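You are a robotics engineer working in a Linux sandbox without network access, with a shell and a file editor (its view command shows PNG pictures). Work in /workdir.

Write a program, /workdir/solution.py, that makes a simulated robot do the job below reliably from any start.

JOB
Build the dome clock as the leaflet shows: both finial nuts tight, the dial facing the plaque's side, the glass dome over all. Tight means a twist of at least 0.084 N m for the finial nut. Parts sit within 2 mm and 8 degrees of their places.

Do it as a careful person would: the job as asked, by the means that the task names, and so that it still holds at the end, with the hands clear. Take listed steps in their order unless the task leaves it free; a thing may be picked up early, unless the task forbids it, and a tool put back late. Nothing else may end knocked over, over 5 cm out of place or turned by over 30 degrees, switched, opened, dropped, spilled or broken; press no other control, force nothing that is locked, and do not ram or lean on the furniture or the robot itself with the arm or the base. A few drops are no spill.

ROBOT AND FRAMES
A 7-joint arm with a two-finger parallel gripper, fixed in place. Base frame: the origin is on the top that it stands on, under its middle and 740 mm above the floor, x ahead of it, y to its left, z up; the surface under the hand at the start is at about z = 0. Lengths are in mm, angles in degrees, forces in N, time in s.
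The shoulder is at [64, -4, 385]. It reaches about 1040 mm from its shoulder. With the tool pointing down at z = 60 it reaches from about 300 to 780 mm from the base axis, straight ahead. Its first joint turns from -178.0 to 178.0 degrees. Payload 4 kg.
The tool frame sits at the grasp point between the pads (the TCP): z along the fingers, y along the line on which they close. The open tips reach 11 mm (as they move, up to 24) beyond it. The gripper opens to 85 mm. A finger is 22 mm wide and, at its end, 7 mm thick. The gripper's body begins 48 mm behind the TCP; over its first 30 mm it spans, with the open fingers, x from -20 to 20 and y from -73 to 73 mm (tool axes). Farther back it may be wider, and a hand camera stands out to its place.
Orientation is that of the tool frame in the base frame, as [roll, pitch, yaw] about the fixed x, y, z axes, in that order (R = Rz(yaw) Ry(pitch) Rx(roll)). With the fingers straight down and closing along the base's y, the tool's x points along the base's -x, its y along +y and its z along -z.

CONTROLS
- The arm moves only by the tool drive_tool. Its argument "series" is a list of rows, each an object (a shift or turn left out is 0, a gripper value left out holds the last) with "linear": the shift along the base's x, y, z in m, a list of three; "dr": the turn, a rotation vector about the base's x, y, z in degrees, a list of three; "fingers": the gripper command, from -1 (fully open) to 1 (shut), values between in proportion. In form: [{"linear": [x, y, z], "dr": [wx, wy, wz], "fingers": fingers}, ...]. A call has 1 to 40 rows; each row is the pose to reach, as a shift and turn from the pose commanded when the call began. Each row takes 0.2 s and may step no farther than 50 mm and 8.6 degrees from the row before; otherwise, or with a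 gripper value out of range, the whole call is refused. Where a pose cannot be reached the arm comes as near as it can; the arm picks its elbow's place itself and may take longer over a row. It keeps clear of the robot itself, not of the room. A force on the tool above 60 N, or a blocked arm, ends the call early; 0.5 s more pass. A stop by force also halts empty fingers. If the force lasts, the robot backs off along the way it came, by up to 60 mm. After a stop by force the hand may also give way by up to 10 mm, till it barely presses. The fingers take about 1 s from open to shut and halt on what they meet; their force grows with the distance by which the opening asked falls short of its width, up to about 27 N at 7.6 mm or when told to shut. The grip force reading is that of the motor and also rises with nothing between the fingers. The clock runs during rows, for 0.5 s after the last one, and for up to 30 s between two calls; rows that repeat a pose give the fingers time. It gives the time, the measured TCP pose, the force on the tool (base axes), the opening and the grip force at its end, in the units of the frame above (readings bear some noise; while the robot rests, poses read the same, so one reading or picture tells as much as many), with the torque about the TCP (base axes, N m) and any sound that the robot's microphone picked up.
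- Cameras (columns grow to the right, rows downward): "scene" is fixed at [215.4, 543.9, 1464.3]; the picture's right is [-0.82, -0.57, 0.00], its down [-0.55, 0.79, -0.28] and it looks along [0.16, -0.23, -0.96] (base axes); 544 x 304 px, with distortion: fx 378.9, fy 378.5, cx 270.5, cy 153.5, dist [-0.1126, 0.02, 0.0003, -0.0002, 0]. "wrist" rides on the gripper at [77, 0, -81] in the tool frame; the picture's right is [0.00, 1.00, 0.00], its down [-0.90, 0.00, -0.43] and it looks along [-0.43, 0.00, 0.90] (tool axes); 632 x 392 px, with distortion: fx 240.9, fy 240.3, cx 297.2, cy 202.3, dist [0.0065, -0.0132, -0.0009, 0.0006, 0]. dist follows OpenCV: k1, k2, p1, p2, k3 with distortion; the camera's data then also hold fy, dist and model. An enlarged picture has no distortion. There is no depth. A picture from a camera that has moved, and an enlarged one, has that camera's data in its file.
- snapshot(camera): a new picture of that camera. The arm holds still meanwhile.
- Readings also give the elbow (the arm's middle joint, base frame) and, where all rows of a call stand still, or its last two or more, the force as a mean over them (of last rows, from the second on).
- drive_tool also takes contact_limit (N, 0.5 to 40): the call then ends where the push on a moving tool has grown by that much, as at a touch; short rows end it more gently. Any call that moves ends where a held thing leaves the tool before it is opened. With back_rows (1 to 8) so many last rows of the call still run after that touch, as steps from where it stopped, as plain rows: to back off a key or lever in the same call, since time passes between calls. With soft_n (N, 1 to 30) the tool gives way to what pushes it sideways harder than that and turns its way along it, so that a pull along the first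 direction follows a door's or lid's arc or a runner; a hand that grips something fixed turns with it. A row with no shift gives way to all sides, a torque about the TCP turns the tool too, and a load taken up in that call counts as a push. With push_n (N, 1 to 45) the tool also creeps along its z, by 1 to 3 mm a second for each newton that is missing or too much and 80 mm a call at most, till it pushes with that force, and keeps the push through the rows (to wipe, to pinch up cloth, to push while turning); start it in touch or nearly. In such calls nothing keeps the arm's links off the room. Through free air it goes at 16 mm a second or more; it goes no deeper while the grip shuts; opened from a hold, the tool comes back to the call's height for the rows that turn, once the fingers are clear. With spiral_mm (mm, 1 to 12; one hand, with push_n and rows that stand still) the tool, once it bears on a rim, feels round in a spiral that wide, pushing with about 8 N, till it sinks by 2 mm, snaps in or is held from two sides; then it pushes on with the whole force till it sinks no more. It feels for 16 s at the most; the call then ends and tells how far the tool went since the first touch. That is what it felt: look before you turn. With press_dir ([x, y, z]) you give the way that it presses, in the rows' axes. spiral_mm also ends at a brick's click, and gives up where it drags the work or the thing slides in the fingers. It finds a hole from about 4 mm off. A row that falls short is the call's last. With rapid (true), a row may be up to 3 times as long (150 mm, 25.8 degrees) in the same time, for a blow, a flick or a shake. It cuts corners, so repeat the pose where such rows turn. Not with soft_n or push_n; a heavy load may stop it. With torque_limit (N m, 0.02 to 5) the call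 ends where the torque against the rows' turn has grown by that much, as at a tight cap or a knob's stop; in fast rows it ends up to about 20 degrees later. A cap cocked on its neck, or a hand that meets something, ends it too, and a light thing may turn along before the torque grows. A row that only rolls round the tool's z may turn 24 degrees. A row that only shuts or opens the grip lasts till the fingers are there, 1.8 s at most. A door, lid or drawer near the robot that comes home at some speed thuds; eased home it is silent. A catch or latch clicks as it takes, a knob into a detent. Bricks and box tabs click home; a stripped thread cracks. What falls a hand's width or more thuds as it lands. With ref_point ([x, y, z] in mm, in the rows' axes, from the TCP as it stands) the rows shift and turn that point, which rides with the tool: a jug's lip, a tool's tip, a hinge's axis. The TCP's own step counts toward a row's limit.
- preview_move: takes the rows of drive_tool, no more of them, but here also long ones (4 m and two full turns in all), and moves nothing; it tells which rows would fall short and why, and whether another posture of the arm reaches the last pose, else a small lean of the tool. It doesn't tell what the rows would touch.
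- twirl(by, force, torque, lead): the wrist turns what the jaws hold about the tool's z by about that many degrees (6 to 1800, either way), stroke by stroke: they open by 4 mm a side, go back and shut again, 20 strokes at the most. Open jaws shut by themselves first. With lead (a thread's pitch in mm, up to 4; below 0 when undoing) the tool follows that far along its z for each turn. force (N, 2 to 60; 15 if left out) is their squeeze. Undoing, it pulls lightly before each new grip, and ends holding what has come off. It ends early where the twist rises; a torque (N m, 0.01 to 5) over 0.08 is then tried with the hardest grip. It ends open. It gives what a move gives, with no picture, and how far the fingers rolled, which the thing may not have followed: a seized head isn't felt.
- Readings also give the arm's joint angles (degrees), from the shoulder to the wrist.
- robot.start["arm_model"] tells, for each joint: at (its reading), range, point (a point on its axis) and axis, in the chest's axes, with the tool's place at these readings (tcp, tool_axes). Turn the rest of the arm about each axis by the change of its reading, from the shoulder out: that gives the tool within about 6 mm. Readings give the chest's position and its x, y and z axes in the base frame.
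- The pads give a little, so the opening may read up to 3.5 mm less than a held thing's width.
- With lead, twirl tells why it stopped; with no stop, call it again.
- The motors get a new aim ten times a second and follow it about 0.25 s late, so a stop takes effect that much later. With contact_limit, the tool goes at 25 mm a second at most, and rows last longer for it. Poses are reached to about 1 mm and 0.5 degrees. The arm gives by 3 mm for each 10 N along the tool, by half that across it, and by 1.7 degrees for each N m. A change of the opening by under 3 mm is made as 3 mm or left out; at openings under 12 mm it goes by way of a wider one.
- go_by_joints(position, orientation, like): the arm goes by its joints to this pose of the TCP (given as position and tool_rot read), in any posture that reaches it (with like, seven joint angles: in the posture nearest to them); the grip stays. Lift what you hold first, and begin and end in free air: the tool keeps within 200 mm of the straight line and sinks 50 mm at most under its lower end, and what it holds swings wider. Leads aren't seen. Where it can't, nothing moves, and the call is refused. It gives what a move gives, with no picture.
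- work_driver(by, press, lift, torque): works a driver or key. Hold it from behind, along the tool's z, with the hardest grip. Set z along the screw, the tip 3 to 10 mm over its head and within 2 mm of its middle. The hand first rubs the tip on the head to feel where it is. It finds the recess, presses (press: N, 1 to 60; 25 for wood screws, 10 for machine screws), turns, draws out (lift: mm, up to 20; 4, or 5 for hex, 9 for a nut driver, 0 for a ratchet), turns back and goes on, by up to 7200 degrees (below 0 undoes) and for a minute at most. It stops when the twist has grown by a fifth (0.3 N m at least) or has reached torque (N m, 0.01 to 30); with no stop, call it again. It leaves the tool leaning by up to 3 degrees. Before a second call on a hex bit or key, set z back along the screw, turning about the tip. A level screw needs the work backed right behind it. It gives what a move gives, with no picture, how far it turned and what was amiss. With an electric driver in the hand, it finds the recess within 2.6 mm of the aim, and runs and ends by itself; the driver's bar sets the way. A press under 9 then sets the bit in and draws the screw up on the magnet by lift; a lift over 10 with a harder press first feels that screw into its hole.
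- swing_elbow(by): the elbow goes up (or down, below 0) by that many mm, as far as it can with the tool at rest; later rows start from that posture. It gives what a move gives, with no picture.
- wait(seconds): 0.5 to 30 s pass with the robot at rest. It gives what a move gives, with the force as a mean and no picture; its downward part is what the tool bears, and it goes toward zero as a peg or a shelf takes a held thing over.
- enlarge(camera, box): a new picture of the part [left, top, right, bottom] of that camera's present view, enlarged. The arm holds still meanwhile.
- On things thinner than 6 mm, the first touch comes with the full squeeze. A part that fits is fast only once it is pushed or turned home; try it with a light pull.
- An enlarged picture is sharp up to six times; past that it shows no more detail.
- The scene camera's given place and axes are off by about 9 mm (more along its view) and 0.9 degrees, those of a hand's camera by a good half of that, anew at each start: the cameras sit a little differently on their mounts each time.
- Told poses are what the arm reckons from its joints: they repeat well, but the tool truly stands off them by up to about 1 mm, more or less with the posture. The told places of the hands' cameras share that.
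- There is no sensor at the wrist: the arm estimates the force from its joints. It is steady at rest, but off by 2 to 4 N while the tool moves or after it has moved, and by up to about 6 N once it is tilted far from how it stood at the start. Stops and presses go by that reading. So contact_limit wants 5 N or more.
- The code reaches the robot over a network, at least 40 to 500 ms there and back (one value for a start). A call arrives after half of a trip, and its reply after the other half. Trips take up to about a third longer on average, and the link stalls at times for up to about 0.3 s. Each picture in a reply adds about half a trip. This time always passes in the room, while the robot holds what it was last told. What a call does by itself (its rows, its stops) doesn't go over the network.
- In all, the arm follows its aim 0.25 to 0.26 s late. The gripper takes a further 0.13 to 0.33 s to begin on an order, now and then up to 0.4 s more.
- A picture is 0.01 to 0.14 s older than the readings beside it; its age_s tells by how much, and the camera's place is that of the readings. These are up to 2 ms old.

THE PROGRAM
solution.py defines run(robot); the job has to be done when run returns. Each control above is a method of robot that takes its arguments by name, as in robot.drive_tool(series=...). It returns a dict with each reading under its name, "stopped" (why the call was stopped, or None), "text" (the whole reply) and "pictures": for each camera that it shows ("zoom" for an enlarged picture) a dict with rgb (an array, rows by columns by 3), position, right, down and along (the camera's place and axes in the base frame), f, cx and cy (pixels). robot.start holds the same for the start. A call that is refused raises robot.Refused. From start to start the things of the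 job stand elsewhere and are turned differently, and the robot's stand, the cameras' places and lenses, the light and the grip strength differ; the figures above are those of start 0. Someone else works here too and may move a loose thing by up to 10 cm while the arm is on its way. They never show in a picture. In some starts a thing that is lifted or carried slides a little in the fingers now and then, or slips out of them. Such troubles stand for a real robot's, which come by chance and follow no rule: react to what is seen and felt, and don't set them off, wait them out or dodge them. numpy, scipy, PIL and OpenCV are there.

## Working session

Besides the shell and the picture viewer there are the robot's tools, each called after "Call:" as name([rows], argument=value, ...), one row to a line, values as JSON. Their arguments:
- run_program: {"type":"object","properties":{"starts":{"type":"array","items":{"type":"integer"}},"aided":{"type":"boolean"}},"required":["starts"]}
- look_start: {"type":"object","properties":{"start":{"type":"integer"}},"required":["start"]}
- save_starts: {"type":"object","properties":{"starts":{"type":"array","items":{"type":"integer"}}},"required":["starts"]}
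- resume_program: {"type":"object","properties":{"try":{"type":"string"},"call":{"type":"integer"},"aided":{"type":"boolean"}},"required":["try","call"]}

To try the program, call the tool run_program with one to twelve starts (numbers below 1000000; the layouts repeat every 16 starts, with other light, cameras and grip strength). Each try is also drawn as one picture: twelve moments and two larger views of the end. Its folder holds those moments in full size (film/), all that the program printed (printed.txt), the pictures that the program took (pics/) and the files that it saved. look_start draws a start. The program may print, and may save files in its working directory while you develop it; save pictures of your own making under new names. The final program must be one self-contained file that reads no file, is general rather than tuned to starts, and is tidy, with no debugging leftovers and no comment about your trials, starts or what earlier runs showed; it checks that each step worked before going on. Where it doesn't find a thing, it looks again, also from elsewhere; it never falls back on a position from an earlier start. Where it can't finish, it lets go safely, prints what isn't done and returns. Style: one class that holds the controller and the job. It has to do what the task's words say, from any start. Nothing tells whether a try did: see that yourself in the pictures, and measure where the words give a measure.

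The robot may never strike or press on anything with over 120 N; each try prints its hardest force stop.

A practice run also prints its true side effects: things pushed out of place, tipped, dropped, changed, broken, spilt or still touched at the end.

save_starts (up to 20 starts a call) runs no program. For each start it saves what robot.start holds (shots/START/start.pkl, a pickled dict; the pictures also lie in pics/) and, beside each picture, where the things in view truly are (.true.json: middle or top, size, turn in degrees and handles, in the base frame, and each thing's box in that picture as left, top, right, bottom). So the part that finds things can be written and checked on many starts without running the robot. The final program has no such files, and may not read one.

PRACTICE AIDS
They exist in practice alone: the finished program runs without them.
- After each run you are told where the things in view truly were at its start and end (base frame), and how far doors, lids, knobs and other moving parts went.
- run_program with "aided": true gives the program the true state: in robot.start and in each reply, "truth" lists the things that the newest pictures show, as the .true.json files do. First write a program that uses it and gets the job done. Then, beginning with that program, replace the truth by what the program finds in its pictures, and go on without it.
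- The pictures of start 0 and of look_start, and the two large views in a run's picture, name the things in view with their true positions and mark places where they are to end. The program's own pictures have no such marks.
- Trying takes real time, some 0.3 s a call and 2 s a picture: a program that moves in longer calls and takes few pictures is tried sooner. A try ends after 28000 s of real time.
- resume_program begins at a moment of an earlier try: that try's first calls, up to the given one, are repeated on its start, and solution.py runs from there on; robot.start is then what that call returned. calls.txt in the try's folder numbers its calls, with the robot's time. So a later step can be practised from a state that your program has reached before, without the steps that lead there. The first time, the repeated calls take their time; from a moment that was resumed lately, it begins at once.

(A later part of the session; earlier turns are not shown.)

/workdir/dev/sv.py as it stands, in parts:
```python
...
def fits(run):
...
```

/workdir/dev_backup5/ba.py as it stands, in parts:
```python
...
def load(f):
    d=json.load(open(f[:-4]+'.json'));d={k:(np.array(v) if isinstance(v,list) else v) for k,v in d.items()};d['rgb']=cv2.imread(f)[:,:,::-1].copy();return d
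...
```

```bash
cd /workdir && cat dev/p3.py dev/p4.py
```

```text
# --------------------------------------------------------------------------------------- vision

def project(view, points):
    """The pixels and depths at which a view shows points."""
    local = (np.asarray(points, float) - view.pose[:3, 3]) @ view.pose[:3, :3]
    depth = np.maximum(local[..., 2], 1e-3)
    return local[..., :2] * (view.f / depth)[..., None] + view.centre, depth


def rays(view, pixels):
    flat = (np.asarray(pixels, float) - view.centre) / view.f
    return np.concatenate([flat, np.ones(flat.shape[:-1] + (1,))], axis=-1) @ view.pose[:3, :3].T


def inside(view, pixels, border=2):
    size = np.array(view.rgb.shape[1::-1])
    return np.all((pixels >= border) & (pixels < size - 1 - border), axis=-1)


def sample(image, pixels):
    """An image's values at an array of pixels with two leading axes."""
    return cv2.remap(image, pixels.astype(np.float32), None, cv2.INTER_LINEAR, borderMode=cv2.BORDER_REPLICATE)


@lru_cache(18)
def blurred(view, blur):
    mix = np.array([[0.2, 0.25, 0.15], [0.0, 0.9, -0.9], [0.7, -0.7, 0.0]], np.float32)
    return cv2.GaussianBlur(cv2.transform(view.rgb.astype(np.float32), mix), (0, 0), max(blur, 0.7))


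def channels(view, blur):
    """Brightness and two colour differences of a view, smoothed by about so many pixels."""
    return blurred(view, round(2 * max(blur, 0.5) ** 0.5) ** 2 / 4)


def outline(shape, T, view, blockers=(), count=200):
    """Points on those edges of a model that a view can show, with the edges' directions, in the model's frame."""
    eye = carry(inverse(T), view.pose[:3, 3])
    sight = eye - shape.a
    sight /= np.linalg.norm(sight, axis=1, keepdims=True)
    left, right = np.sum(sight * shape.left, axis=1), np.sum(sight * shape.right, axis=1)
    shown = np.nonzero((left * right < 0) | (shape.sharp & (np.minimum(left, right) > 0.05)))[0]
    span = shape.b[shown] - shape.a[shown]
    length = np.linalg.norm(np.cross(span, sight[shown]), axis=1) + 1e-9
    total = np.cumsum(length)
    spacing = total[-1] / count / 12
    marks = (np.arange(12 * count) + 0.5) * spacing
    edge = np.searchsorted(total, marks)
    points = shape.b[shown[edge]] - span[edge] * ((total[edge] - marks) / length[edge])[:, None]
    framed = np.nonzero(inside(view, project(view, carry(T, points))[0], 4))[0]
    stride = max(1, round(len(framed) / count))
    points, edge = points[framed[::stride]], edge[framed[::stride]]
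    keep = ~hidden(points, eye, shape, margin=-0.04, owner=shape.owner[shown[edge]])
    world = carry(T, points)
    for other, at, margin in list(blockers) + view.blockers:
        if keep.any():
            keep[keep] = ~hidden(world[keep], view.pose[:3, 3], other, at, margin)
    along = span[edge][keep]
    return points[keep], along / np.linalg.norm(along, axis=1, keepdims=True), stride * spacing


def edge_geometry(view, T, points, along):
    """Pixels, depths and the unit normals in the picture of edge points."""
    pixels, depth = project(view, carry(T, points))
    tangent = project(view, carry(T, points + 0.05 * along))[0] - pixels
    tangent /= np.linalg.norm(tangent, axis=1, keepdims=True) + 1e-12
    return pixels, depth, tangent[:, ::-1] * [1, -1]


def find_edges(view, pixels, normal, reach):
    """For each pixel the offset along its normal, within about reach pixels, to the likeliest edge, and its strength."""
    step = max(0.7, reach / 5)
    image = channels(view, 0.8 * step)
    offsets = np.arange(-11, 12) * step
    line = pixels[:, None] + normal[:, None] * offsets[:, None]
    tangent = (normal[:, ::-1] * [1, -1] * 1.6 * step)[:, None]
    profile = sum(sample(image, line + k * tangent) for k in (-1, 0, 1)) / 3
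    slope = np.linalg.norm(profile[:, 2:] - profile[:, :-2], axis=2) / (profile[:, 1:-1, 0] + 25)
    centre, before, after = slope[:, 1:-1], slope[:, :-2], slope[:, 2:]
    offsets = offsets[2:-2]
    strength = centre ** 2 / (centre ** 2 + 0.07 ** 2) * ((centre >= before) & (centre > after))
    best = np.argmax(strength * np.sqrt(np.sqrt(centre)) * np.exp(-0.5 * (offsets / reach) ** 2), axis=1)
    rows = np.arange(len(best))
    a, b, c = before[rows, best], centre[rows, best], after[rows, best]
    fraction = np.clip(0.5 * (c - a) / np.maximum(2 * b - a - c, 1e-6), -0.5, 0.5)
    return offsets[best] + fraction * step, strength[rows, best]


def fit(shape, T, views, others=(), reaches=(1.2, 0.7, 0.35, 0.2), slack=(20, 20, 20, 60, 60, 60),
        prior=None, count=200, axes=np.eye(3)):
    """Moves a model until its edges lie on the edges in the views, each of which may be a little out of place.

    slack is how far the pose may plausibly differ from the prior, along and about the three given axes.
    Returns the pose, the share of the model's edges that the views confirm, and the length confirmed.
    """
    prior = T if prior is None else prior
    both = np.kron(np.eye(2), axes)
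    stiffness = both / np.square(np.asarray(slack, float)) @ both.T
    firmness = np.eye(3) / (0.25 if len(views) > 1 else 0.001) ** 2
    offsets = np.zeros((len(views), 3))
    for reach in reaches:
        edges = []
        for view, offset in zip(views, offsets):
            points, along, spacing = outline(shape, T, view, others, count)
            if len(points) >= 6:
                pixels, depth, normal = edge_geometry(view, shift(offset) @ T, points, along)
                grain = depth.mean() / view.f
                away, strength = find_edges(view, pixels, normal, max(reach / grain, 1.0))
                edges.append(Record(view=view, offset=offset, points=points, targets=pixels + normal * away[:, None],
                                    normal=normal, strength=strength, grain=grain, spacing=spacing))
        if not edges:
            return T, 0.0, 0.0
        for narrowing in (1.0, 0.7, 0.5, 0.4):
            middle = carry(T, shape.middle)
            hessian = stiffness.copy()
            gradient = stiffness @ np.r_[carry(prior, shape.middle) - middle, twist(T, prior)]
            for e in edges:
                world = carry(T, e.points)
                pixels, depth = project(e.view, world + e.offset)
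                miss = np.sum((e.targets - pixels) * e.normal, axis=1) * depth / e.view.f
                slant = np.sum(e.normal * (pixels - e.view.centre), axis=1) / e.view.f
                push = np.column_stack([e.normal, -slant]) @ e.view.pose[:3, :3].T
                jacobian = np.hstack([push, np.radians(np.cross(world - middle, push))])
                width = max(reach * narrowing, 0.5 * e.grain)
                weight = e.strength / (1 + (miss / width) ** 2) ** 2 * 40 / count / (0.08 + 0.3 * e.grain) ** 2
                e.hessian = jacobian.T @ (jacobian * weight[:, None])
                e.gradient = jacobian.T @ ((miss + push @ e.offset) * weight)
                e.give = np.linalg.inv(e.hessian[:3, :3] + firmness)
                e.hits = np.sum(e.strength * np.exp(-0.5 * (miss / (0.07 + 0.5 * e.grain)) ** 2))
                hessian += e.hessian - e.hessian[:, :3] @ e.give @ e.hessian[:3]
                gradient += e.gradient - e.hessian[:, :3] @ e.give @ e.gradient[:3]
            step = np.linalg.solve(hessian, gradient)
            T = shift(middle + step[:3]) @ turn(step[3:]) @ shift(-middle) @ T
            for e in edges:
                e.offset[:] = e.give @ (e.gradient - e.hessian @ step)[:3]
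    share = sum(e.hits for e in edges) / sum(len(e.points) for e in edges)
    return T, share, sum(e.hits * e.spacing for e in edges) / len(views)



# -------------------------------------------------------------------------------- finding things

CHANCE = 0.12


def camera_pose(shot):
    T = shift(shot["position"])
    T[:3, :3] = Rotation.from_matrix(np.column_stack([shot["right"], shot["down"], shot["along"]])).as_matrix()
    return T


def grid(x0, x1, y0, y1, step, z=0.0, at=np.eye(4)):
    """Points in rows and columns on a level plane."""
    x, y = np.meshgrid(np.arange(x0, x1, step), np.arange(y0, y1, step))
    return carry(at, np.stack([x, y, np.full(x.shape, z)], axis=-1))


def shades(view):
    """The logarithms of a view's red, green and blue."""
    return np.log(cv2.GaussianBlur(view.rgb.astype(np.float32), (0, 0), 0.7) + 10)


@lru_cache(6)
def evidence(view, colour, wood):
    """1 where a view has a colour and -1 where it has not, judged against the shades of the boards' wood."""
    r, g, b = (shade - level for shade, level in zip(cv2.split(shades(view)), wood))
    glare = np.clip(g + wood[1] - 5.42, 0, 1) * 6
    cues = {"brass": g - b + 0.4 * (g - r) + glare - 0.15, "paper": np.minimum(b - 0.1, b - r - 0.2), "wood": 0.25 + r - g}
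    if colour == "ivory":  # paler than wood and warmer than the mat, but so is the sheen on the table
        window = min(int(22 * view.f / view.pose[2, 3]), 127) * 2 + 1
        around = cv2.medianBlur(np.clip(100 * (b - r + 1), 0, 255).astype(np.uint8), window) / np.float32(100) - 1
        cues[colour] = 2 * np.min([0.19 - np.abs(b - r - 0.29), np.abs(b - r - around) - 0.08, b + 0.6], axis=0)
    return np.clip(cues[colour] / 0.1, -1, 1)


def open_sight(view, others=()):
    """The pixels of a view that neither the fingers nor those of some other things that have a margin cover."""
    mask = np.ones(view.rgb.shape[:2], np.uint8)
    for shape, T, margin in view.blockers + list(others):
        middle, depth = project(view, carry(T, shape.middle))
        for hull in shape.hulls:
            if hull.opaque and margin > 0 and (depth < 2 * shape.radius or inside(view, middle, -2 * shape.radius * view.f / depth)):
                pixels, depths = project(view, carry(T, hull.corners))
                if depths.max() > 5:
                    polygon = cv2.convexHull(np.clip(pixels, -20000, 20000).round().astype(np.int32))
                    cv2.fillConvexPoly(mask, polygon, 0)
                    cv2.polylines(mask, [polygon], True, 0, int(2 * margin * view.f / max(depths.mean(), 60)) + 2)
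    return mask


def flatten(view, image, points, mask):
    """The values of an image of a view at a grid of points, and where a mask lets the view show these points."""
    pixels, depth = project(view, points)
    shown = inside(view, pixels) & (depth > 30)
    pixels = np.clip(pixels, -10, 10000)
    return sample(image, pixels), shown & (sample(mask, pixels) > 0)


def consensus(views, colour, wood, points, others=()):
    """How well the views agree that each point of a grid has a colour, from -1 to 1."""
    total, weights = np.zeros((2, *points.shape[:2]), np.float32)
    for view in views:
        value, shown = flatten(view, evidence(view, colour, wood), points, open_sight(view, others))
        total += value * shown
        weights += shown
    return (total - 0.5) / (weights + 0.5)


def find_mat(views):
    """The pose of the green work mat, with x along it and y away from the robot, and the shades of the wooden boards on it."""
    points = grid(-300, 1100, -700, 1000, 5.0)
    layers = [flatten(view, cv2.GaussianBlur(shades(view), (0, 0), 1.2), points, open_sight(view)) for view in views]
    green = np.max([np.where(shown, np.minimum(s[..., 1] - s[..., 0], 2 * (s[..., 1] - s[..., 2]) + 0.25), -1)
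                    for s, shown in layers], axis=0)
    mask = (green > np.sort(green, axis=None)[-1000] - 0.12).astype(np.uint8)
    mask = cv2.morphologyEx(mask, cv2.MORPH_OPEN, np.ones((4, 4), np.uint8))
    if not mask.any():
        raise Trouble("the work mat is not in sight")
    centre, size, direction = cv2.minAreaRect(points[mask > 0][:, :2].astype(np.float32))
    mat = shift(*centre, 0) @ turn(Z, direction + 90 * (size[0] < size[1]))
    mat = mat @ turn(Z, 180 * (mat[:3, 1] @ mat[:3, 3] < 0))
    boards = (mask == 0) & np.all(np.abs(carry(inverse(mat), points)) < [300, 110, 1], axis=-1)
    return mat, tuple(np.median(np.concatenate([s[shown & boards] for s, shown in layers[1:]]), axis=0))


def on_level(poses, sights, height=0.0):
    """Where sight lines, each given in its own camera's frame, meet a level plane."""
    lines = np.einsum("nij,nj->ni", poses[:, :3, :3], sights)
    return poses[:, :2, 3] + lines[:, :2] * ((height - poses[:, 2, 3]) / lines[:, 2])[:, None]


def landmarks(views):
    """Spots that two views from different places both show, as the told poses and the sight lines of both."""
    sift = cv2.SIFT_create(1000, contrastThreshold=0.01, enable_precise_upscale=True)
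    marks, pairs = [], []
    for view in views:
        points, looks = sift.detectAndCompute(cv2.cvtColor(view.rgb, cv2.COLOR_RGB2GRAY), open_sight(view))
        if len(points) > 20:
            sights = rays(view, [point.pt for point in points]) @ view.pose[:3, :3]
            poses = np.tile(view.told, (len(points), 1, 1))
            marks.append(Record(looks=looks, sights=sights, poses=poses, places=on_level(poses, sights)))
    for a, b in combinations(marks, 2):
        near = (cdist(a.places, b.places) < 35).astype(np.uint8)
        if np.abs(a.poses[0] - b.poses[0]).max() > 5 and near.sum() > 500:
            choices = [m for m in cv2.BFMatcher().knnMatch(a.looks, b.looks, 2, near) if len(m) == 2]
            sure = [(m.queryIdx, m.trainIdx) for m, rival in choices if m.distance < min(0.7 * rival.distance, 250)]
            if len(sure) > 5:
                i, j = np.transpose(sure)
                pairs.append((a.poses[i], a.sights[i], b.poses[j], b.sights[j]))
    if not pairs:
        raise Trouble("the hand camera could not be calibrated")
    return [np.concatenate(column) for column in zip(*pairs)]


def calibrate(views):
    """Finds how the hand camera really sits, from the grain of the table and the boards seen from several places.

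    Returns the correction of the camera's told pose and the places at which the table was recognised.
    """
    poses, sights, other_poses, other_sights = landmarks(views)

    def gaps(error, height):
        correction = shift(error[:3]) @ turn(error[3:])
        return on_level(poses @ correction, sights, height) - on_level(other_poses @ correction, other_sights, height)

    def settle(error, widths, heights):
        for width in widths:
            misses = np.linalg.norm([gaps(error, height) for height in heights], axis=2)
            height, weight = np.take(heights, misses.argmin(axis=0)), 1 / (1 + (misses.min(axis=0) / width) ** 2)
            miss, *others = ((gaps(error + e, height) * weight[:, None]).ravel() for e in 0.01 * np.eye(7, 6, -1))
            error = error - np.linalg.lstsq(np.transpose(others - miss) / 0.01, miss)[0]
        return np.sum(weight ** 2), error

    rough = settle(np.zeros(6), np.geomspace(12, 0.8, 12), [0.0])[1]
    up = np.r_[poses[0, 2, :3], 0, 0, 0]
    error = max((settle(rough + up * rise, np.geomspace(1.5, 0.5, 8), [0.0, BOARD_TOP]) for rise in (0, 4.5, 9)),
                key=lambda result: result[0])[1]
    correction = shift(error[:3]) @ turn(error[3:])
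    return correction, on_level(poses @ correction, sights)[np.linalg.norm(gaps(error, 0.0), axis=1) < 0.6]


def best_views(views, place, others=(), most=7):
    """The sharpest views that show a place, each from another side."""
    chosen = []
    for view in sorted(views, key=lambda view: project(view, place)[1] / view.f):
        eye = view.pose[:3, 3]
        if (inside(view, project(view, place)[0], 8) and all(angle(eye - place, v.pose[:3, 3] - place) > 6 for v in chosen)
                and not any(hidden(place[None], eye, shape, T)[0] for shape, T, _ in view.blockers + list(others))):
            chosen.append(view)
    return chosen[:most]


def patches(scores, points, distance, band, headings):
    """The likeliest poses, best first, of a patch in a map. distance tells how far outside of it a point lies."""
    step = np.linalg.norm(points[0, 1] - points[0, 0])
    along = bearing(points[0, 1] - points[0, 0])
    reach = 230 // step * step
    matches = []
    for yaw in headings:
        around = grid(-reach, reach + 1, -reach, reach + 1, step, at=turn(Z, -yaw))
        outside = distance(around[..., 0], around[..., 1])
        stencil = np.select([outside < -band, outside < 0, outside < band], [0.1, 1, -1]).astype(np.float32)
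        matches.append(cv2.filter2D(scores, -1, stencil, borderType=cv2.BORDER_CONSTANT))
    match, poses = np.max(matches, axis=0), []
    for _ in range(3):
        best = np.unravel_index(match.argmax(), match.shape)
        poses.append(shift(points[best] * [1, 1, 0]) @ turn(Z, along + headings[np.argmax([m[best] for m in matches])]))
        match[np.linalg.norm(points - points[best], axis=-1) < 30] = -np.inf
    return poses


def attitudes(kind, tilt, spin):
    """A kind of thing at a tilt in all headings, with its middle over the origin and its lowest point level with it."""
    for yaw in np.arange(0, 360 if tilt % 180 else max(kind.period, 1), 24 if kind.shape.radius < 20 else 12):
        T = turn(Z, yaw) @ turn(Y, tilt) @ turn(Z, spin)
        yield shift(-carry(T, kind.shape.middle) * [1, 1, 0] - Z * carry(T, kind.shape.corners)[:, 2].min()) @ T


def guess(kind, spot, match):
    """The best guesses, as scores, kinds and poses, at how a kind of thing rests near a spot on its support.

    match shifts a pose to where it fits best, and returns the score and the pose there.
    """
    guesses = []
    for rest in kind.rests:
        scores, poses = zip(*(match(shift(spot) @ T) for T in attitudes(kind, *rest)))
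        peaks = np.nonzero((scores >= np.roll(scores, 1)) & (scores >= np.roll(scores, -1)))[0]
        guesses += [(scores[i], kind, poses[i]) for i in sorted(peaks, key=lambda i: -scores[i])[:2]]
    return guesses


def by_colour(kind, spot, views, others, wood):
    """Guesses at a kind of thing near a spot, scored by the area of its colour that they explain."""
    size, step, height = 96, kind.shape.radius / 22, spot[2] + 7
    points = grid(*np.array([-size, size - 1] * 2) * step / 2, step, 7, shift(spot))
    maps = scipy.fft.rfft2([np.multiply(*flatten(view, evidence(view, kind.colour, wood), points, open_sight(view, others)))
                            for view in views])
    moves = np.stack(np.meshgrid(*[np.fft.fftfreq(size, 1 / size) * step] * 2), axis=-1)
    too_far = np.linalg.norm(moves, axis=-1) > 6 + 0.55 * kind.shape.radius

    def match(T):
        stencils = np.zeros((len(views), size, size), np.float32)
        hulls = [(carry(T, hull.corners), kind.paint.get(i, 1)) for i, hull in enumerate(kind.shape.hulls)]
        for stencil, view in zip(stencils, views):
            eye = view.pose[:3, 3]
            for corners, paint in sorted(hulls, key=lambda hull: -np.linalg.norm(hull[0].mean(axis=0) - eye)):
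                flat = eye + (corners - eye) * ((height - eye[2]) / (corners[:, 2:] - eye[2]))
                polygon = cv2.convexHull(((flat - points[0, 0])[:, :2] * 8 / step).astype(np.int32))
                cv2.fillConvexPoly(stencil, polygon, paint, shift=3)
        areas = scipy.fft.irfft2(np.sum(maps * scipy.fft.rfft2(stencils).conj(), axis=0)) * step ** 2 / len(views)
        best = np.unravel_index(np.where(too_far, -np.inf, areas).argmax(), areas.shape)
        return areas[best], shift(*moves[best], 0) @ T

    return [found for found in guess(kind, spot, match) if found[0] > 30]


def edge_field(view, mask):
    """How strongly and which way edges run near each pixel of a view, as a vector at twice the angle of their normal."""
    scale = view.f / view.pose[2, 3]
    image = channels(view, 0.25 * scale)
    slope = (np.gradient(image, axis=1) + 1j * np.gradient(image, axis=0)) * scale / (image[..., :1] + 25)
    field = mask * np.sum(slope ** 2, axis=-1) / (np.sum(np.abs(slope) ** 2, axis=-1) + 0.15 ** 2)
    return cv2.GaussianBlur(np.dstack([field.real, field.imag]).astype(np.float32), (0, 0), 0.7 * scale)


def by_edges(kind, spot, views, others):
    """Guesses at a kind of thing near a spot, scored by the length of the edges that they explain."""
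    fields = [edge_field(view, open_sight(view, others)) for view in views]
    moves = grid(-33, 34, -33, 34, 1.5).reshape(-1, 1, 3)

    def match(T):
        lengths = np.zeros(len(moves))
        for view, field in zip(views, fields):
            points, along, spacing = outline(kind.shape, T, view, (), 50)
            if len(points):
                normals = edge_geometry(view, T, points, along)[2] @ [1, 1j]
                edges = sample(field, project(view, carry(T, points) + moves)[0]) @ [1, 1j]
                lengths += spacing * np.real(edges @ normals.conj() ** 2)
        return lengths.max(), shift(moves[lengths.argmax()]) @ T

    return guess(kind, spot, match)


def recognise(guesses, hints, views, others):
    """The kind, the pose and the share of edges seen of the thing that fits best, out of some guesses and hints."""
    guesses = sorted(guesses, key=lambda guess: -guess[0])[:60]
    dice = np.random.default_rng(0)

    def judge(kind, T):
        slack = (6, 6, 0.2, 0.1, 0.1, 20) if abs(T[2, 2]) > 0.9998 else (6, 6, 3, 20, 20, 20)
        T, share, length = fit(kind.shape, T, views, others, np.geomspace(1 + kind.shape.radius / 12, 0.3, 5), slack, count=120)
        return Record(merit=length * (1 - CHANCE / max(share, 0.01)), kind=kind, pose=T, share=share)

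    def varied(result, change):
        middle = shift(result.kind.shape.hulls[0].middle)
        return max(result, judge(result.kind, result.pose @ middle @ change @ inverse(middle)), key=lambda r: r.merit)

    results = [judge(kind, T) for score, kind, T in guesses if score > 0.7 * guesses[0][0]] + [judge(*hint) for hint in hints]
    for _ in range(6 if results else 0):
        results = sorted(results, key=lambda r: -r.merit)[:6]
        for axis in (X, Y, Z):
            results[0] = varied(results[0], turn(axis, 180))
        if results[0].share > 0.55:
            break
        results = [varied(r, shift(dice.normal(0, r.kind.shape.radius / 20, 3)) @ turn(dice.normal(0, 7, 3))) for r in results]
    return max(results, key=lambda r: r.merit, default=None)
```

```bash
cd /workdir && cat dev/lg; ls runs 2>/dev/null | tail; ls -d */ ; dev/lg 030_start146 0 200 '==|NEWPOS|STOP|TROUBLE|DROP|recognise' 220 | head -60
```

```text
#!/bin/bash
# lg run from to [regex] [width]
awk -F'[][]' -v a=$2 -v b=$3 '$2>=a && $2<=b' /workdir/runs/$1*/log.txt | grep -v 'off aim\|TEXT' | grep -E "${4:-.}" | sed -e 's/, / /g; s/\.[0-9]\([] ]\)/\1/g; s/  */ /g; s/{.contact_limit.: /L/; s/; the commanded.*//; s/ t [0-9.]*//; s/pendulum //; s/stopped in row/row/; s/the force on the tool changed by as much as was asked/touch/' | cut -c1-${5:-150}
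028_start142
029_start118
030_start145
030_start146
030_start148
030_start149
030_start153
030_start155
030_start156
030_start158
__pycache__/
dev/
dev_backup1/
dev_backup2/
dev_backup3/
dev_backup4/
dev_backup5/
pics/
runs/
shots/
start0/
[0] DROPTEST plan ['finial nut' 'ball' 'fluted column' 'platform' 'movement']
[0] == take_stock cpu 1
[14] == survey cpu 1
[75] recognise [66 70 75] movement [425.89 317.43 26.78] tilt 0 share 0.52
[86] recognise [78 82 86] carrier [121.11 567.73 29.03] tilt 0 share 0.56
[97] recognise [89 93 97] guard cup [162 507.24 6.61] tilt 0 share 0.63
[110] recognise [100 106 110] ball [445.28 680 16.22] tilt 11 share 0.58
[123] recognise [113 117 123] column plinth [193.65 419.97 4.98] tilt 0 share 0.64
[136] recognise [127 133 136] column plinth [441.12 408.57 4.96] tilt 180 share 0.60
[141] NEWPOS glass dome [316. -65. 89.] tilt 0 nearest old 58 tool [252. 128. 115.]
[147] recognise [140 143 147] finial nut [166.32 45.13 8 ] tilt 90 share 0.52
[156] recognise [150 153 156] finial nut [151.44 218.89 7.65] tilt 90 share 0.49
[168] recognise [159 163 168] ball [124.96 319.98 8.07] tilt 22 share 0.55
[179] recognise [171 175 179] ball [396.61 506.38 16.47] tilt 26 share 0.57
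[190] recognise [182 187 190] ball [159.82 707.71 7.49] tilt 0 share 0.66
[190] == assemble guard cup cpu 48
[190] == pick guard cup [162 507.24 0.21] tilt 0 c8 pitch0 hold[-0. 0. 27.98] gap32 lean-0/-0 cpu 48
```

```bash
cd /workdir && dev/lg 030_start146 130 160 . 200; cat runs/030_start146/printed.txt | head -80; ls runs/030_start146; dev/lg 030_start146 0 5000 'NEWPOS|STOP|TROUBLE|DROP|== assemble' 200 | head -120
```

```text
[130] . go_by 0 [453 419 130] [179 0 5] F [1 -1 0] g 85 q [47 53 0 77 0 51 -42]
[131] . go_by 0 [463 446 130] [179 0 60] F [0 -0 -1] g 85 q [48 56 -1 70 1 54 12]
[132] . drive 3 [463 446 105] [179 0 60] F [-0 -0 -1] g 85 q [48 58 -1 71 1 52 12]
[134] . go_by 0 [354 456 134] [-179 10 150] F [-0 -0 -2] g 85 q [62 49 -2 85 16 47 76]
[135] . drive 3 [354 456 134] [-179 10 150] F [-0 -0 -2] g 85 q [62 49 -2 85 16 47 76]
[136] recognise [127 133 136] column plinth [441.12 408.57 4.96] tilt 180 share 0.60
[137] . go_by 0 [336 279 110] [-176 11 98] F [-0 1 -0] g 85 q [49 44 -1 106 10 40 40]
[138] . go_by 0 [251 128 115] [-180 20 45] F [-1 0 -0] g 85 q [38 39 1 128 4 33 4]
[139] . drive 3 [251 128 115] [-180 20 45] F [-1 0 -1] g 85 q [38 39 1 128 4 33 4]
[141] NEWPOS glass dome [316. -65. 89.] tilt 0 nearest old 58 tool [252. 128. 115.]
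[141] . go_by 0 [270 -16 115] [179 19 -30] F [0 -1 -1] g 85 q [-13 38 1 133 -12 29 -5]
[142] . drive 3 [270 -16 115] [179 19 -30] F [0 -0 -1] g 85 q [-13 38 1 133 -12 29 -5]
[144] . go_by 0 [232 125 135] [-179 19 38] F [0 0 -1] g 85 q [35 34 0 131 0 34 3]
[145] . go_by 0 [120 218 158] [179 20 105] F [-1 -0 -1] g 85 q [83 31 -1 129 12 39 10]
[146] . drive 3 [120 218 158] [179 20 104] F [-1 -0 -1] g 85 q [83 31 -1 129 12 39 10]
[147] recognise [140 143 147] finial nut [166.32 45.13 8 ] tilt 90 share 0.52
[148] . go_by 0 [155 319 134] [-179 10 90] F [-0 -0 -1] g 85 q [74 37 -1 118 6 36 10]
[149] . drive 3 [155 319 134] [-179 10 90] F [-0 -0 -1] g 85 q [74 37 -1 118 6 36 10]
[151] . go_by 0 [255 219 134] [-179 9 -0] F [-1 -0 -0] g 85 q [41 33 -1 128 -14 27 -29]
[152] . drive 3 [254 219 134] [180 9 0] F [-1 -0 -0] g 85 q [41 33 -1 128 -14 27 -29]
[154] . go_by 0 [68 270 134] [180 10 150] F [-0 -1 -1] g 85 q [86 33 -15 133 39 26 14]
[155] . drive 3 [68 269 134] [180 10 150] F [-0 -1 -1] g 85 q [86 33 -15 133 39 26 14]
[156] recognise [150 153 156] finial nut [151.44 218.89 7.65] tilt 90 share 0.49
[157] . go_by 0 [126 366 103] [-180 0 89] F [-0 0 0] g 85 q [79 40 0 121 1 20 9]
[158] . drive 3 [125 366 103] [-180 0 89] F [-0 0 -0] g 85 q [79 40 0 121 1 20 9]
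[160] . go_by 0 [149 337 103] [-179 0 37] F [-0 0 -1] g 85 q [75 38 0 125 -1 16 -36]
A mishap: a move was stopped: the arm was blocked (hand on something outside); the commanded pose is now the measured one.
A mishap: test drop of the pendulum ball.
A mishap: the fingers missed the pendulum ball.
A mishap: a move was stopped: the arm was blocked; the commanded pose is now the measured one.
A mishap: a move was stopped: the arm was blocked (hand on something outside); the commanded pose is now the measured one.
A mishap: the pendulum ball slipped out of the fingers.
A mishap: a move was stopped: it fell short.
A mishap: the pendulum ball slipped out of the fingers.
A mishap: the pendulum ball is no longer where it was.
A mishap: the pendulum ball is no longer where it was.
A mishap: a move was stopped: it fell short.
A mishap: the pendulum ball is no longer where it was.
A mishap: a move was stopped: stopped in row 3: the arm was blocked (hand on something outside); the commanded pose is now the measured one.
A mishap: the ball is no longer where it was.
A mishap: the ball is no longer where it was.
A mishap: the pendulum ball is no longer where it was.
A mishap: the ball is no longer where it was.
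Not fitted: pendulum ball, column plinth, column plinth, fluted column, fluted column, platform, finial nut, finial nut, movement, crest, glass dome.
MB 267 calls 2275 cpu 347
calls.txt
film
film.png
fits.pkl
log.txt
pics
printed.txt
solution.py
state_1065.pkl
state_1129.pkl
state_1143.pkl
state_1218.pkl
state_1254.pkl
state_1275.pkl
state_1366.pkl
state_1413.pkl
state_1440.pkl
state_1494.pkl
state_1518.pkl
state_1563.pkl
state_1592.pkl
state_1614.pkl
state_1667.pkl
state_1695.pkl
state_1753.pkl
state_1778.pkl
state_1889.pkl
state_1898.pkl
state_190.pkl
state_1952.pkl
state_1972.pkl
state_2004.pkl
state_2033.pkl
state_206.pkl
state_2072.pkl
state_2096.pkl
state_2144.pkl
state_2163.pkl
state_2210.pkl
state_222.pkl
state_2238.pkl
state_238.pkl
state_255.pkl
state_271.pkl
state_292.pkl
state_302.pkl
state_360.pkl
state_383.pkl
state_397.pkl
state_438.pkl
state_461.pkl
state_513.pkl
state_532.pkl
state_546.pkl
state_597.pkl
state_619.pkl
state_678.pkl
state_696.pkl
state_710.pkl
state_733.pkl
state_787.pkl
state_806.pkl
state_820.pkl
state_844.pkl
state_868.pkl
state_920.pkl
state_939.pkl
state_955.pkl
state_960.pkl
[0] DROPTEST plan ['finial nut' 'ball' 'fluted column' 'platform' 'movement']
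[141] NEWPOS glass dome [316. -65. 89.] tilt 0 nearest old 58 tool [252. 128. 115.]
[190] == assemble guard cup cpu 48
[219] NEWPOS guard cup [306. 370. 27.] tilt 0 nearest old 199 tool [304. 368. 48.]
[222] == assemble carrier cpu 50
[252] NEWPOS carrier [306. 370. 54.] tilt 0 nearest old 272 tool [304. 369. 87.]
[255] == assemble ball cpu 52
[273] NEWPOS ball [521. -80. 224.] tilt 26 nearest old 602 tool [394. 501. 259.]
[276] NEWPOS ball [518. -80. 8.] tilt 0 nearest old 216 tool [524. -79. 30.]
[301] . go_by 0 [528 -92 47] [-176 33 -36] F [0 0 -1] g 85 q [-19 72 1 61 -13 79 -12] STOP the arm was blocked (hand on something outside)
[301] !! TROUBLE in examine_ball a move was stopped: the arm was blocked (hand on something outside)
[301] !! TROUBLE in assemble a move was stopped: the arm was blocked (hand on something outside)
[302] == assemble ball cpu 60
[315] NEWPOS glass dome [260. -47. 89.] tilt 0 nearest old 58 tool [511. -61. 80.]
[357] DROPTEST drop ball [-13.85 -30.18 87.47]
[358] NEWPOS ball [344. 506. 8.] tilt 73 nearest old 54 tool [317. 395. 115.]
[383] DROPTEST truth ball [(array([ -71. -124. 8.]) 73)] found [(array([ -70. -124. 8.]) 0)]
[383] !! TROUBLE in assemble test drop of the ball
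[383] == assemble ball cpu 80
[396] !! TROUBLE in pick the fingers missed the ball
[396] !! TROUBLE in assemble the fingers missed the ball
[397] == assemble ball cpu 89
[440] NEWPOS ball [567. 238. 236.] tilt 70 nearest old 321 tool [342. 496. 226.]
[444] NEWPOS ball [503. -58. 8.] tilt 94 nearest old 26 tool [492. -66. 31.]
[475] NEWPOS glass dome [240. -39. 89.] tilt 0 nearest old 21 tool [496. -39. 55.]
[476] NEWPOS glass dome [232. -30. 89.] tilt 0 nearest old 12 tool [328. -74. 35.]
[518] NEWPOS ball [ 501. -121. 8.] tilt 78 nearest old 44 tool [ 502. -124. 29.]
[545] . go_by 0 [504 -123 31] [178 30 -10] F [-1 -0 -0] g 84 q [-14 71 0 65 3 75 2] STOP the arm was blocked
[545] !! TROUBLE in examine_ball a move was stopped: the arm was blocked
[545] !! TROUBLE in assemble a move was stopped: the arm was blocked
[546] == assemble ball cpu 112
[603] NEWPOS ball [ 501. -101. 8.] tilt 0 nearest old 20 tool [ 510. -108. 28.]
[680] NEWPOS ball [294. 350. 123.] tilt 1 nearest old 200 tool [ 492. -100. 73.]
[693] NEWPOS ball [294. 351. 44.] tilt 0 nearest old 79 tool [295. 342. 65.]
[696] == assemble ball cpu 137
[713] NEWPOS ball [ 503. -102. 100.] tilt 21 nearest old 92 tool [393. 218. 116.]
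[803] NEWPOS ball [317. 388. 44.] tilt 0 nearest old 43 tool [314. 396. 66.]
[806] == assemble ball cpu 157
[830] NEWPOS ball [ 499. -142. 8.] tilt 0 nearest old 21 tool [ 505. -139. 29.]
[861] NEWPOS glass dome [210. 6. 89.] tilt 0 nearest old 42 tool [ 493. -123. 55.]
[862] NEWPOS glass dome [202. 52. 89.] tilt 0 nearest old 46 tool [ 254. -107. 45.]
[868] . go_by 0 [548 -136 331] [176 20 -36] F [1 -0 -2] g 85 q [-18 47 0 53 -4 101 -18] STOP the arm was blocked (hand on something outside)
[868] !! TROUBLE in examine_ball a move was stopped: the arm was blocked (hand on something outside)
[868] !! TROUBLE in assemble a move was stopped: the arm was blocked (hand on something outside)
[868] == assemble ball cpu 165
[936] NEWPOS ball [324. 358. 44.] tilt 0 nearest old 30 tool [322. 358. 66.]
[939] == assemble ball cpu 183
[957] NEWPOS ball [498. 396. 322.] tilt 3 nearest old 192 tool [160. 707. 123.]
[958] NEWPOS ball [441. 15. 455.] tilt 6 nearest old 262 tool [497. 396. 341.]
[960] NEWPOS ball [ 647. -220. 8.] tilt 133 nearest old 167 tool [500. -99. 443.]
[960] . drive 18 [500 -99 101] [-179 0 -60] F [0 -0 -0] g 0 q [-13 45 0 106 -1 30 -46] STOP row 14: the held thing left the tool
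[960] !! TROUBLE in set_down the ball slipped out of the fingers
[960] !! TROUBLE in assemble the ball slipped out of the fingers
[960] == assemble ball cpu 192
[961] NEWPOS ball [-1652. -1326. -713.] tilt 38 nearest old 2528 tool [ 500. -100. 102.]
[962] NEWPOS ball [-1649. -1365. -732.] tilt 116 nearest old 43 tool [ 500. -100. 102.]
[1129] NEWPOS glass dome [212. -33. 89.] tilt 0 nearest old 20 tool [235. 77. 157.]
[1129] !! TROUBLE in search a move was stopped: it fell short
[1129] !! TROUBLE in assemble a move was stopped: it fell short
[1129] == assemble ball cpu 213
[1212] NEWPOS glass dome [193. -68. 89.] tilt 0 nearest old 39 tool [214. 94. 79.]
[1217] . drive 8 [156 58 48] [179 -60 170] F [0 -0 -3] g 0 q [-18 77 -26 115 18 54 148] STOP row 7: the held thing left the tool
[1217] !! TROUBLE in pick the ball slipped out of the fingers
[1217] !! TROUBLE in assemble the ball slipped out of the fingers
[1218] == assemble ball cpu 226
[1389] NEWPOS glass dome [182. -75. 89.] tilt 0 nearest old 13 tool [309. -17. 39.]
[1413] !! TROUBLE in pick the ball is no longer where it was
[1413] !! TROUBLE in assemble the ball is no longer where it was
[1413] == assemble ball cpu 246
[1563] !! TROUBLE in pick the ball is no longer where it was
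[1563] !! TROUBLE in assemble the ball is no longer where it was
[1563] == assemble ball cpu 265
[1614] NEWPOS glass dome [169. -61. 89.] tilt 0 nearest old 19 tool [ 478. -128. 53.]
[1614] !! TROUBLE in examine_ball a move was stopped: it fell short
[1614] !! TROUBLE in assemble a move was stopped: it fell short
[1614] == assemble ball cpu 271
[1638] NEWPOS glass dome [ 170. -123. 89.] tilt 0 nearest old 49 tool [294. 18. 56.]
[1639] NEWPOS glass dome [ 170. -135. 89.] tilt 0 nearest old 12 tool [ 231. -117. 50.]
[1667] !! TROUBLE in pick the ball is no longer where it was
[1667] !! TROUBLE in assemble the ball is no longer where it was
[1667] == assemble ball cpu 277
[1719] NEWPOS glass dome [ 162. -171. 89.] tilt 0 nearest old 36 tool [290. 17. 58.]
[1874] NEWPOS glass dome [ 166. -147. 89.] tilt 0 nearest old 12 tool [ 45. -221. 110.]
[1898] . drive 4 [513 -80 54] [180 29 -14] F [0 -0 -1] g 84 q [-11 68 1 67 -2 74 -2] STOP row 3: the arm was blocked (hand on something outside)
[1898] !! TROUBLE in examine_ball a move was stopped: row 3: the arm was blocked (hand on something outside)
[1898] !! TROUBLE in assemble a move was stopped: row 3: the arm was blocked (hand on something outside)
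[1898] == assemble ball cpu 304
[2003] !! TROUBLE in examine_ball the ball is no longer where it was
[2003] !! TROUBLE in assemble the ball is no longer where it was
[2004] == assemble ball cpu 316
[2071] !! TROUBLE in examine_ball the ball is no longer where it was
[2071] !! TROUBLE in assemble the ball is no longer where it was
[2072] == assemble ball cpu 324
[2210] !! TROUBLE in pick the ball is no longer where it was
[2210] !! TROUBLE in assemble the ball is no longer where it was
[2210] == assemble ball cpu 340
[2273] !! TROUBLE in examine_ball the ball is no longer where it was
[2273] !! TROUBLE in assemble the ball is no longer where it was
```

```bash
cd /workdir && cat dev/sv.py && python3 - <<'E'
import pickle,numpy as np
np.set_printoptions(suppress=True,precision=1)
s=pickle.load(open('runs/030_start146/state_190.pkl','rb'))
for n,T,seat,st in s['things']: print(n,T[:3,3])
f=open('runs/030_start146/fits.pkl','rb')
for i in range(14):
    e=pickle.load(f)
    print(e['n'],e['who'],[(t['name'],t['centre']) for t in e['truth'] if 'dome' in t['name']])
E
grep -n dome runs/030_start146/*.txt | head -5; python3 -c "
import json
for t in json.load(open('/workdir/shots/2/pics/000_scene.true.json')): print(t)
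" 2>/dev/null | cut -c1-200 | head -20; ls shots/2 shots/2/pics
```

```text
exec(open('/workdir/dev/dv.py').read())
for f in ('p4','p4b'): exec(open(f'/workdir/dev/{f}.py').read())
exec(open('/workdir/dev/p5.py').read()+open('/workdir/dev/p6.py').read())
import pickle,time
def unpk(v,E=np.eye(4),name=''):
    return Record(rgb=cv2.imdecode(v['png'],1),told=v['told'],pose=v['told']@E if v['tool'] is not None else v['told'],f=v['f'],centre=v['centre'],cache={},weight=1.,name=name,
      blockers=[(hand(85,False),v['tool'],.8)] if v['tool'] is not None else [])
def SV(s,cal=True):
    f=sorted(glob.glob(f'/workdir/runs/01[234]_start{s}/survey.pkl'))[-1]
    d=pickle.load(open(f,'rb'));E=np.eye(4);d=Record(**d)
    if cal: E,d.table=pickle.load(open(f'/workdir/dev/cal{s}.pkl','rb'))
    d.E=E;d.wide=[unpk(v,E,f'w{i}') for i,v in enumerate(d.wide)];d.views=[unpk(v,E,f'{s}:{i}') for i,v in enumerate(d.views)]
    return d
DEBUG=0
NAMES={'base':'dome clock base','platform':'clock platform','movement':'dome clock movement','crest':'dial crest'}
def offline(s):
    class R: pass
    r=R();r.start=pickle.load(open(f'/workdir/shots/{s%16}/start.pkl','rb'))
    c=Clockmaker(r);d=SV(s);c.mat,c.wood=find_mat(d.wide);c.correction=d.E;c.table=d.table
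    return c,d
def compare(c,truth,quiet=True):
    out=[]
    for t in c.things:
        tr=[x for x in truth if x['name']==NAMES.get(t.kind.name,t.kind.name)]
        if not tr: continue
        w=carry(t.pose,t.kind.shape.corners);m=carry(t.pose,t.kind.shape.middle)
        x=min(tr,key=lambda x:np.linalg.norm(m-x['centre']));e=m-x['centre'];tilt=angle(t.pose[:3,2],Z)
        dy=wrap(bearing(t.pose[:3,0])-x['yaw'],t.kind.period) if t.kind.period and tilt<40 else 0
        bad=np.linalg.norm(e)>2.6 or (t.kind is not BALL and abs(tilt-x['tilt'])>6) or abs(dy)>4
        if bad or not quiet: out.append(f"{t.kind.name} {m[:2].round()} e{e.round(1)} tilt {tilt:.0f}/{x['tilt']} dy {dy:.0f}")
    return out
ALL=[BASE,CUP,CARRIER,BALL,PLINTH,COLUMN,PLATFORM,NUT,MOVEMENT,CREST,DOME,LEFT_BOARD,RIGHT_BOARD,LEAFLET,STAND];KN={k.name:k for k in ALL}
KN['x']=COLUMN
def stock(s):
    f=sorted(glob.glob(f'/workdir/runs/*_start{s}/stock.pkl'))[-1];d=Record(**pickle.load(open(f,'rb')))
    for e in d.log+getattr(d,'balls',[]): e['views']=[unpk(v,d.E) for v in e['views']]
    return d
exec(open('/workdir/dev/p5.py').read()+open('/workdir/dev/p6.py').read()+open('/workdir/dev/p7.py').read())
def restore(path,joints=None):
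    """A Clockmaker from a state pickle (or a state dict in fits.pkl)."""
    s=pickle.load(open(path,'rb')) if isinstance(path,str) else path
    c=Clockmaker(Record(start=pickle.load(open('/workdir/shots/0/start.pkl','rb'))))
    for a in('correction','mat','wood','table','mount','wall','aim','tool','gap'): setattr(c,a,s[a])
    c.things=[];c.wood=tuple(c.wood)
    for n,T,seat,st in s['things']: t=Thing(KN[n],T);t.seat=seat;t.staged=st;c.things.append(t)
    if s['held'] is not None: c.held=c.things[s['held']];c.grip=Record(**s['grip'])
    q=s.get('joints')
    if q is None: q=posture(c.aim,c.joints)[0]
    if q is not None: c.joints=q
    return c
def fits(run):
    f=open(glob.glob(f'/workdir/runs/{run}*/fits.pkl')[0],'rb');L=[];P={}
    while True:
        try: e=pickle.load(f)
        except Exception: break
        if isinstance(e,list): return e
        for v in e['views']: v['png']=P.setdefault(v['name'],v['png'])
        L.append(e)
    return L
def mkviews(e):
    return [Record(rgb=cv2.imdecode(v['png'],1),told=v['told'],pose=v['pose'],f=v['f'],centre=v['centre'],cache={},name=str(v['name']),blockers=[(hand(round(v['gap']),False),v['tool'],.8)]) for v in e['views']]
def picviews(run,a,b,c):
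    out=[]
    for n in range(a,b+1):
        for f in glob.glob(f'/workdir/runs/{run}*/pics/{n:03d}_zoom.png'):
            v=load(f,c.correction);v.blockers=[(hand(85,False),v.told@inverse(c.mount),.8)];out.append(v)
    return out
stand [0. 0. 0.]
leaflet [479.  344.9  -0. ]
base [304.3 368.5  -0. ]
pendulum board [331.5 608.3  -0. ]
fluted column [422.  641.6   9. ]
fluted column [410.9 567.6   9. ]
movement board [311.6 185.5   0. ]
platform [281.9 185.4  19. ]
crest [342.1 143.4  20.1]
glass dome [-154.3  -18.3   13. ]
movement [423.9 317.   -0.4]
pendulum carrier [121.  567.6   0. ]
guard cup [162.4 507.2   0.2]
pendulum ball [444.9 678.7   8.4]
column plinth [193.7 420.   -0. ]
column plinth [441.1 408.6  -0. ]
finial nut [171.4  33.5   8.1]
finial nut [163.7 222.    7.6]
pendulum ball [126.9 317.7   0.7]
pendulum ball [397.8 509.7   9.3]
pendulum ball [159.8 707.7  -0.5]
75 recognise [('dome clock base', [306.0, 370.0, 50.0]), ('dome clock movement', [427.0, 318.0, 27.0]), ('glass dome', [327.0, -8.0, 89.0])]
86 recognise [('dome clock base', [306.0, 370.0, 50.0]), ('dome clock movement', [427.0, 318.0, 27.0]), ('glass dome', [327.0, -8.0, 89.0])]
97 recognise [('dome clock base', [306.0, 370.0, 50.0]), ('dome clock movement', [427.0, 318.0, 27.0]), ('glass dome', [327.0, -8.0, 89.0])]
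110 recognise [('dome clock base', [306.0, 370.0, 50.0]), ('dome clock movement', [427.0, 318.0, 27.0]), ('glass dome', [327.0, -8.0, 89.0])]
123 recognise [('dome clock base', [306.0, 370.0, 50.0]), ('dome clock movement', [427.0, 318.0, 27.0]), ('glass dome', [327.0, -8.0, 89.0])]
136 recognise [('dome clock base', [306.0, 370.0, 50.0]), ('dome clock movement', [427.0, 318.0, 27.0]), ('glass dome', [327.0, -8.0, 89.0])]
147 recognise [('dome clock base', [306.0, 370.0, 50.0]), ('dome clock movement', [427.0, 318.0, 27.0]), ('glass dome', [316.0, -65.0, 89.0])]
156 recognise [('dome clock base', [306.0, 370.0, 50.0]), ('dome clock movement', [427.0, 318.0, 27.0]), ('glass dome', [316.0, -65.0, 89.0])]
168 recognise [('dome clock base', [306.0, 370.0, 50.0]), ('dome clock movement', [427.0, 318.0, 27.0]), ('glass dome', [316.0, -65.0, 89.0])]
179 recognise [('dome clock base', [306.0, 370.0, 50.0]), ('dome clock movement', [427.0, 318.0, 27.0]), ('glass dome', [316.0, -65.0, 89.0])]
190 recognise [('dome clock base', [306.0, 370.0, 50.0]), ('dome clock movement', [427.0, 318.0, 27.0]), ('glass dome', [316.0, -65.0, 89.0])]
201 refit [('dome clock base', [306.0, 370.0, 50.0]), ('dome clock movement', [427.0, 318.0, 27.0]), ('glass dome', [316.0, -65.0, 89.0])]
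206 settle [('dome clock base', [306.0, 370.0, 50.0]), ('dome clock movement', [427.0, 318.0, 27.0]), ('glass dome', [316.0, -65.0, 89.0])]
209 refit [('dome clock base', [306.0, 370.0, 50.0]), ('dome clock movement', [427.0, 318.0, 27.0]), ('glass dome', [316.0, -65.0, 89.0])]
runs/030_start146/log.txt:95:[141]   NEWPOS glass dome [316. -65.  89.] tilt 0 nearest old 58 tool [252. 128. 115.]
runs/030_start146/log.txt:290:[315]   NEWPOS glass dome [260. -47.  89.] tilt 0 nearest old 58 tool [511. -61.  80.]
runs/030_start146/log.txt:449:[475]   NEWPOS glass dome [240. -39.  89.] tilt 0 nearest old 21 tool [496. -39.  55.]
runs/030_start146/log.txt:451:[476]   NEWPOS glass dome [232. -30.  89.] tilt 0 nearest old 12 tool [328. -74.  35.]
runs/030_start146/log.txt:855:[861]   NEWPOS glass dome [210.   6.  89.] tilt 0 nearest old 42 tool [ 493. -123.   55.]
time_s
things
shots/2:
pics
start.pkl

shots/2/pics:
000_scene.json
000_scene.png
000_scene.true.json
000_wrist.json
000_wrist.png
000_wrist.true.json
```

```bash
cd /workdir && cat dev/t54.py; cat dev/dv.py | head -60; ls runs/030_start146/pics | head -70 | tr '\n' ' '
```

```text
exec(open('/workdir/dev/sv.py').read())
f0=fit
def fit(shape,T,views,*a,**k):
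    r=f0(shape,T,views,*a,**k);S.append(r[1]);return r
for s,a,b,tr in((130,1098,1146,'340 140 103 t6'),(135,1818,1865,'257 -46 95 t8'),(141,1217,1265,'641 210 103 t6'),(142,870,918,'349 -77 96 t8'),(132,1044,1092,'380 -74 98 t0'),(137,952,1001,'373 12 98 t0')):
    c=restore(f'/workdir/runs/028_start{s}/'+[f'state_{n}.pkl' for n in range(a,0,-1) if os.path.exists(f'/workdir/runs/028_start{s}/state_{n}.pkl')][0])
    c.things=[t for t in c.things if t.kind is not DOME];c.held=None;V=picviews(f'028_start{s}',a,b,c);S=[];t0=time.time()
    c.find_dome(V,c.whole_table());t=c.things[-1]
    print(s,len(V),tr,'|',t.kind.name,carry(t.pose,t.kind.shape.middle),f'{angle(t.pose[:3,2],Z):.1f} {time.time()-t0:.0f}s',f'{max(S):.2f}')
for s in range(16,32):
    c,d=offline(s);S=[];c.find_dome(d.views,c.whole_table());t=c.things[-1]
    print(s,t.kind.name,carry(t.pose,t.kind.shape.middle),f'{angle(t.pose[:3,2],Z):.1f}',np.array(S[:2]),f'{max(S[2:]):.2f}')
import sys,glob,json,os
for f in ('p1','p2','p3'):
    if os.path.exists(f'/workdir/dev/{f}.py'): exec(open(f'/workdir/dev/{f}.py').read())
from scipy.optimize import least_squares
np.set_printoptions(suppress=True,precision=2,linewidth=170)
MOUNT=np.eye(4);MOUNT[:3,3]=[77.25,0,-81.2];MOUNT[:3,:3]=np.column_stack([Y,unit([-.9028,0,-.43]),unit([-.43,0,.9028])])
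def load(f,E=np.eye(4)):
    d=json.load(open(f[:-4]+'.json'));T=np.eye(4);T[:3,:3]=Rotation.from_matrix(np.column_stack([d['right'],d['down'],d['along']])).as_matrix();T[:3,3]=d['position']
    return Record(rgb=cv2.imread(f)[:,:,::-1].copy(),told=T,pose=T@E,f=d['f'],centre=np.array([d['cx'],d['cy']]),cache={},blockers=[],weight=1.,d=d,name=os.path.basename(f)[:-4])
def E6(x): return shift(x[:3])@turn(x[3:6])
def draw(view,items,scale=1,gamma=1.3,crop=None,count=500,blockers=()):
    im=(255*(view.rgb[:,:,::-1]/255.)**(1/gamma)).astype('u1');im=cv2.resize(im,None,fx=scale,fy=scale,interpolation=cv2.INTER_CUBIC);allp=[]
    for shape,T in items:
        p,_,_=outline(shape,T,view,blockers,count)
        px=(project(view,carry(T,p))[0]+.5)*scale-.5;allp+=list(px)
        for u in px: cv2.circle(im,(int(u[0]*16),int(u[1]*16)),10,(255,0,200),-1,cv2.LINE_AA,4)
    if crop and allp:
        c=(np.min(allp,0)+np.max(allp,0))/2;im=cv2.getRectSubPix(im,crop,tuple(map(float,c)))
    cv2.putText(im,getattr(view,'name',''),(3,12),0,.4,(255,255,0),1)
    return im
def sheet(ims,n,out='/workdir/pics/t.png'):
    h=max(i.shape[0] for i in ims);w=max(i.shape[1] for i in ims)
    ims=[cv2.copyMakeBorder(i,0,h-i.shape[0],0,w-i.shape[1],0) for i in ims]
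    while len(ims)%n: ims.append(ims[0]*0)
    cv2.imwrite(out,np.vstack([np.hstack(ims[i:i+n]) for i in range(0,len(ims),n)]))
def ba(files,verbose=False):
    V=[load(f) for f in files];sift=cv2.SIFT_create(1200,contrastThreshold=0.01,enable_precise_upscale=True);K=[]
    for v in V:
        k,d=sift.detectAndCompute(cv2.cvtColor(v.rgb,cv2.COLOR_RGB2GRAY),None);K.append((np.array([p.pt for p in k]),d))
    M=[]
    def setp(x):
        for i,v in enumerate(V):
            v.pose=v.told@E6(x)
            if len(x)>6: e=x[6+6*i:12+6*i];v.pose=shift(e[:3])@placed(turn(e[3:])@v.pose,v.pose[:3,3])
    def epi(i,j,a,b):
        ra,rb=rays(V[i],a),rays(V[j],b);t=V[j].pose[:3,3]-V[i].pose[:3,3]
        n=np.cross(t,ra);n/=np.linalg.norm(n,axis=1,keepdims=True);return np.sum(n*rb,1)/np.linalg.norm(rb,axis=1)*V[j].f
    def gnd(i,a,z=0):
        r=rays(V[i],a);o=V[i].pose[:3,3];return o+r*((z-o[2])/r[:,2:])
    for i in range(len(V)):
        for j in range(i):
            m=cv2.BFMatcher().knnMatch(K[i][1],K[j][1],k=2);m=[a for a,b in m if a.distance<.75*b.distance]
            if len(m)<12: continue
            a=K[i][0][[q.queryIdx for q in m]];b=K[j][0][[q.trainIdx for q in m]]
            ok=np.linalg.norm(gnd(i,a)-gnd(j,b),axis=1)<30
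            if ok.sum()<12: continue
            H,inl=cv2.findHomography(a[ok],b[ok],cv2.RANSAC,.7);inl=inl.ravel()>0
            if inl.sum()>=12: M.append((i,j,a[ok][inl][:60],b[ok][inl][:60]))
    def res(x):
        setp(x);r=[(project(V[j],gnd(i,a))[0]-b).ravel()/.4 for i,j,a,b in M]
        return np.concatenate(r+[(x[6:].reshape(-1,6)/[.2,.2,.2,.03,.03,.03]).ravel()*3])
    r=least_squares(res,np.zeros(6),loss='cauchy',f_scale=3);x1=r.x
    r=least_squares(res,np.r_[r.x,np.zeros(6*len(V))],loss='cauchy',f_scale=2,max_nfev=15)
    if verbose: print(len(M),x1,'\n',r.x[:6],np.median(abs(r.fun))*.4);print(r.x[6:].reshape(-1,6).std(0))
    return r.x[:6]
000_scene.json 000_scene.png 000_wrist.json 000_wrist.png 001_zoom.json 001_zoom.png 002_zoom.json 002_zoom.png 007_zoom.json 007_zoom.png 013_zoom.json 013_zoom.png 018_zoom.json 018_zoom.png 022_zoom.json 022_zoom.png 023_zoom.json 023_zoom.png 024_zoom.json 024_zoom.png 025_zoom.json 025_zoom.png 029_zoom.json 029_zoom.png 030_zoom.json 030_zoom.png 031_zoom.json 031_zoom.png 032_zoom.json 032_zoom.png 037_zoom.json 037_zoom.png 038_zoom.json 038_zoom.png 040_zoom.json 040_zoom.png 041_zoom.json 041_zoom.png 045_zoom.json 045_zoom.png 046_zoom.json 046_zoom.png 047_zoom.json 047_zoom.png 048_zoom.json 048_zoom.png 052_zoom.json 052_zoom.png 053_zoom.json 053_zoom.png 054_zoom.json 054_zoom.png 055_zoom.json 055_zoom.png 059_zoom.json 059_zoom.png 060_zoom.json 060_zoom.png 061_zoom.json 061_zoom.png 062_zoom.json 062_zoom.png 066_zoom.json 066_zoom.png 067_zoom.json 067_zoom.png 068_zoom.json 068_zoom.png 069_zoom.json 069_zoom.png 
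```

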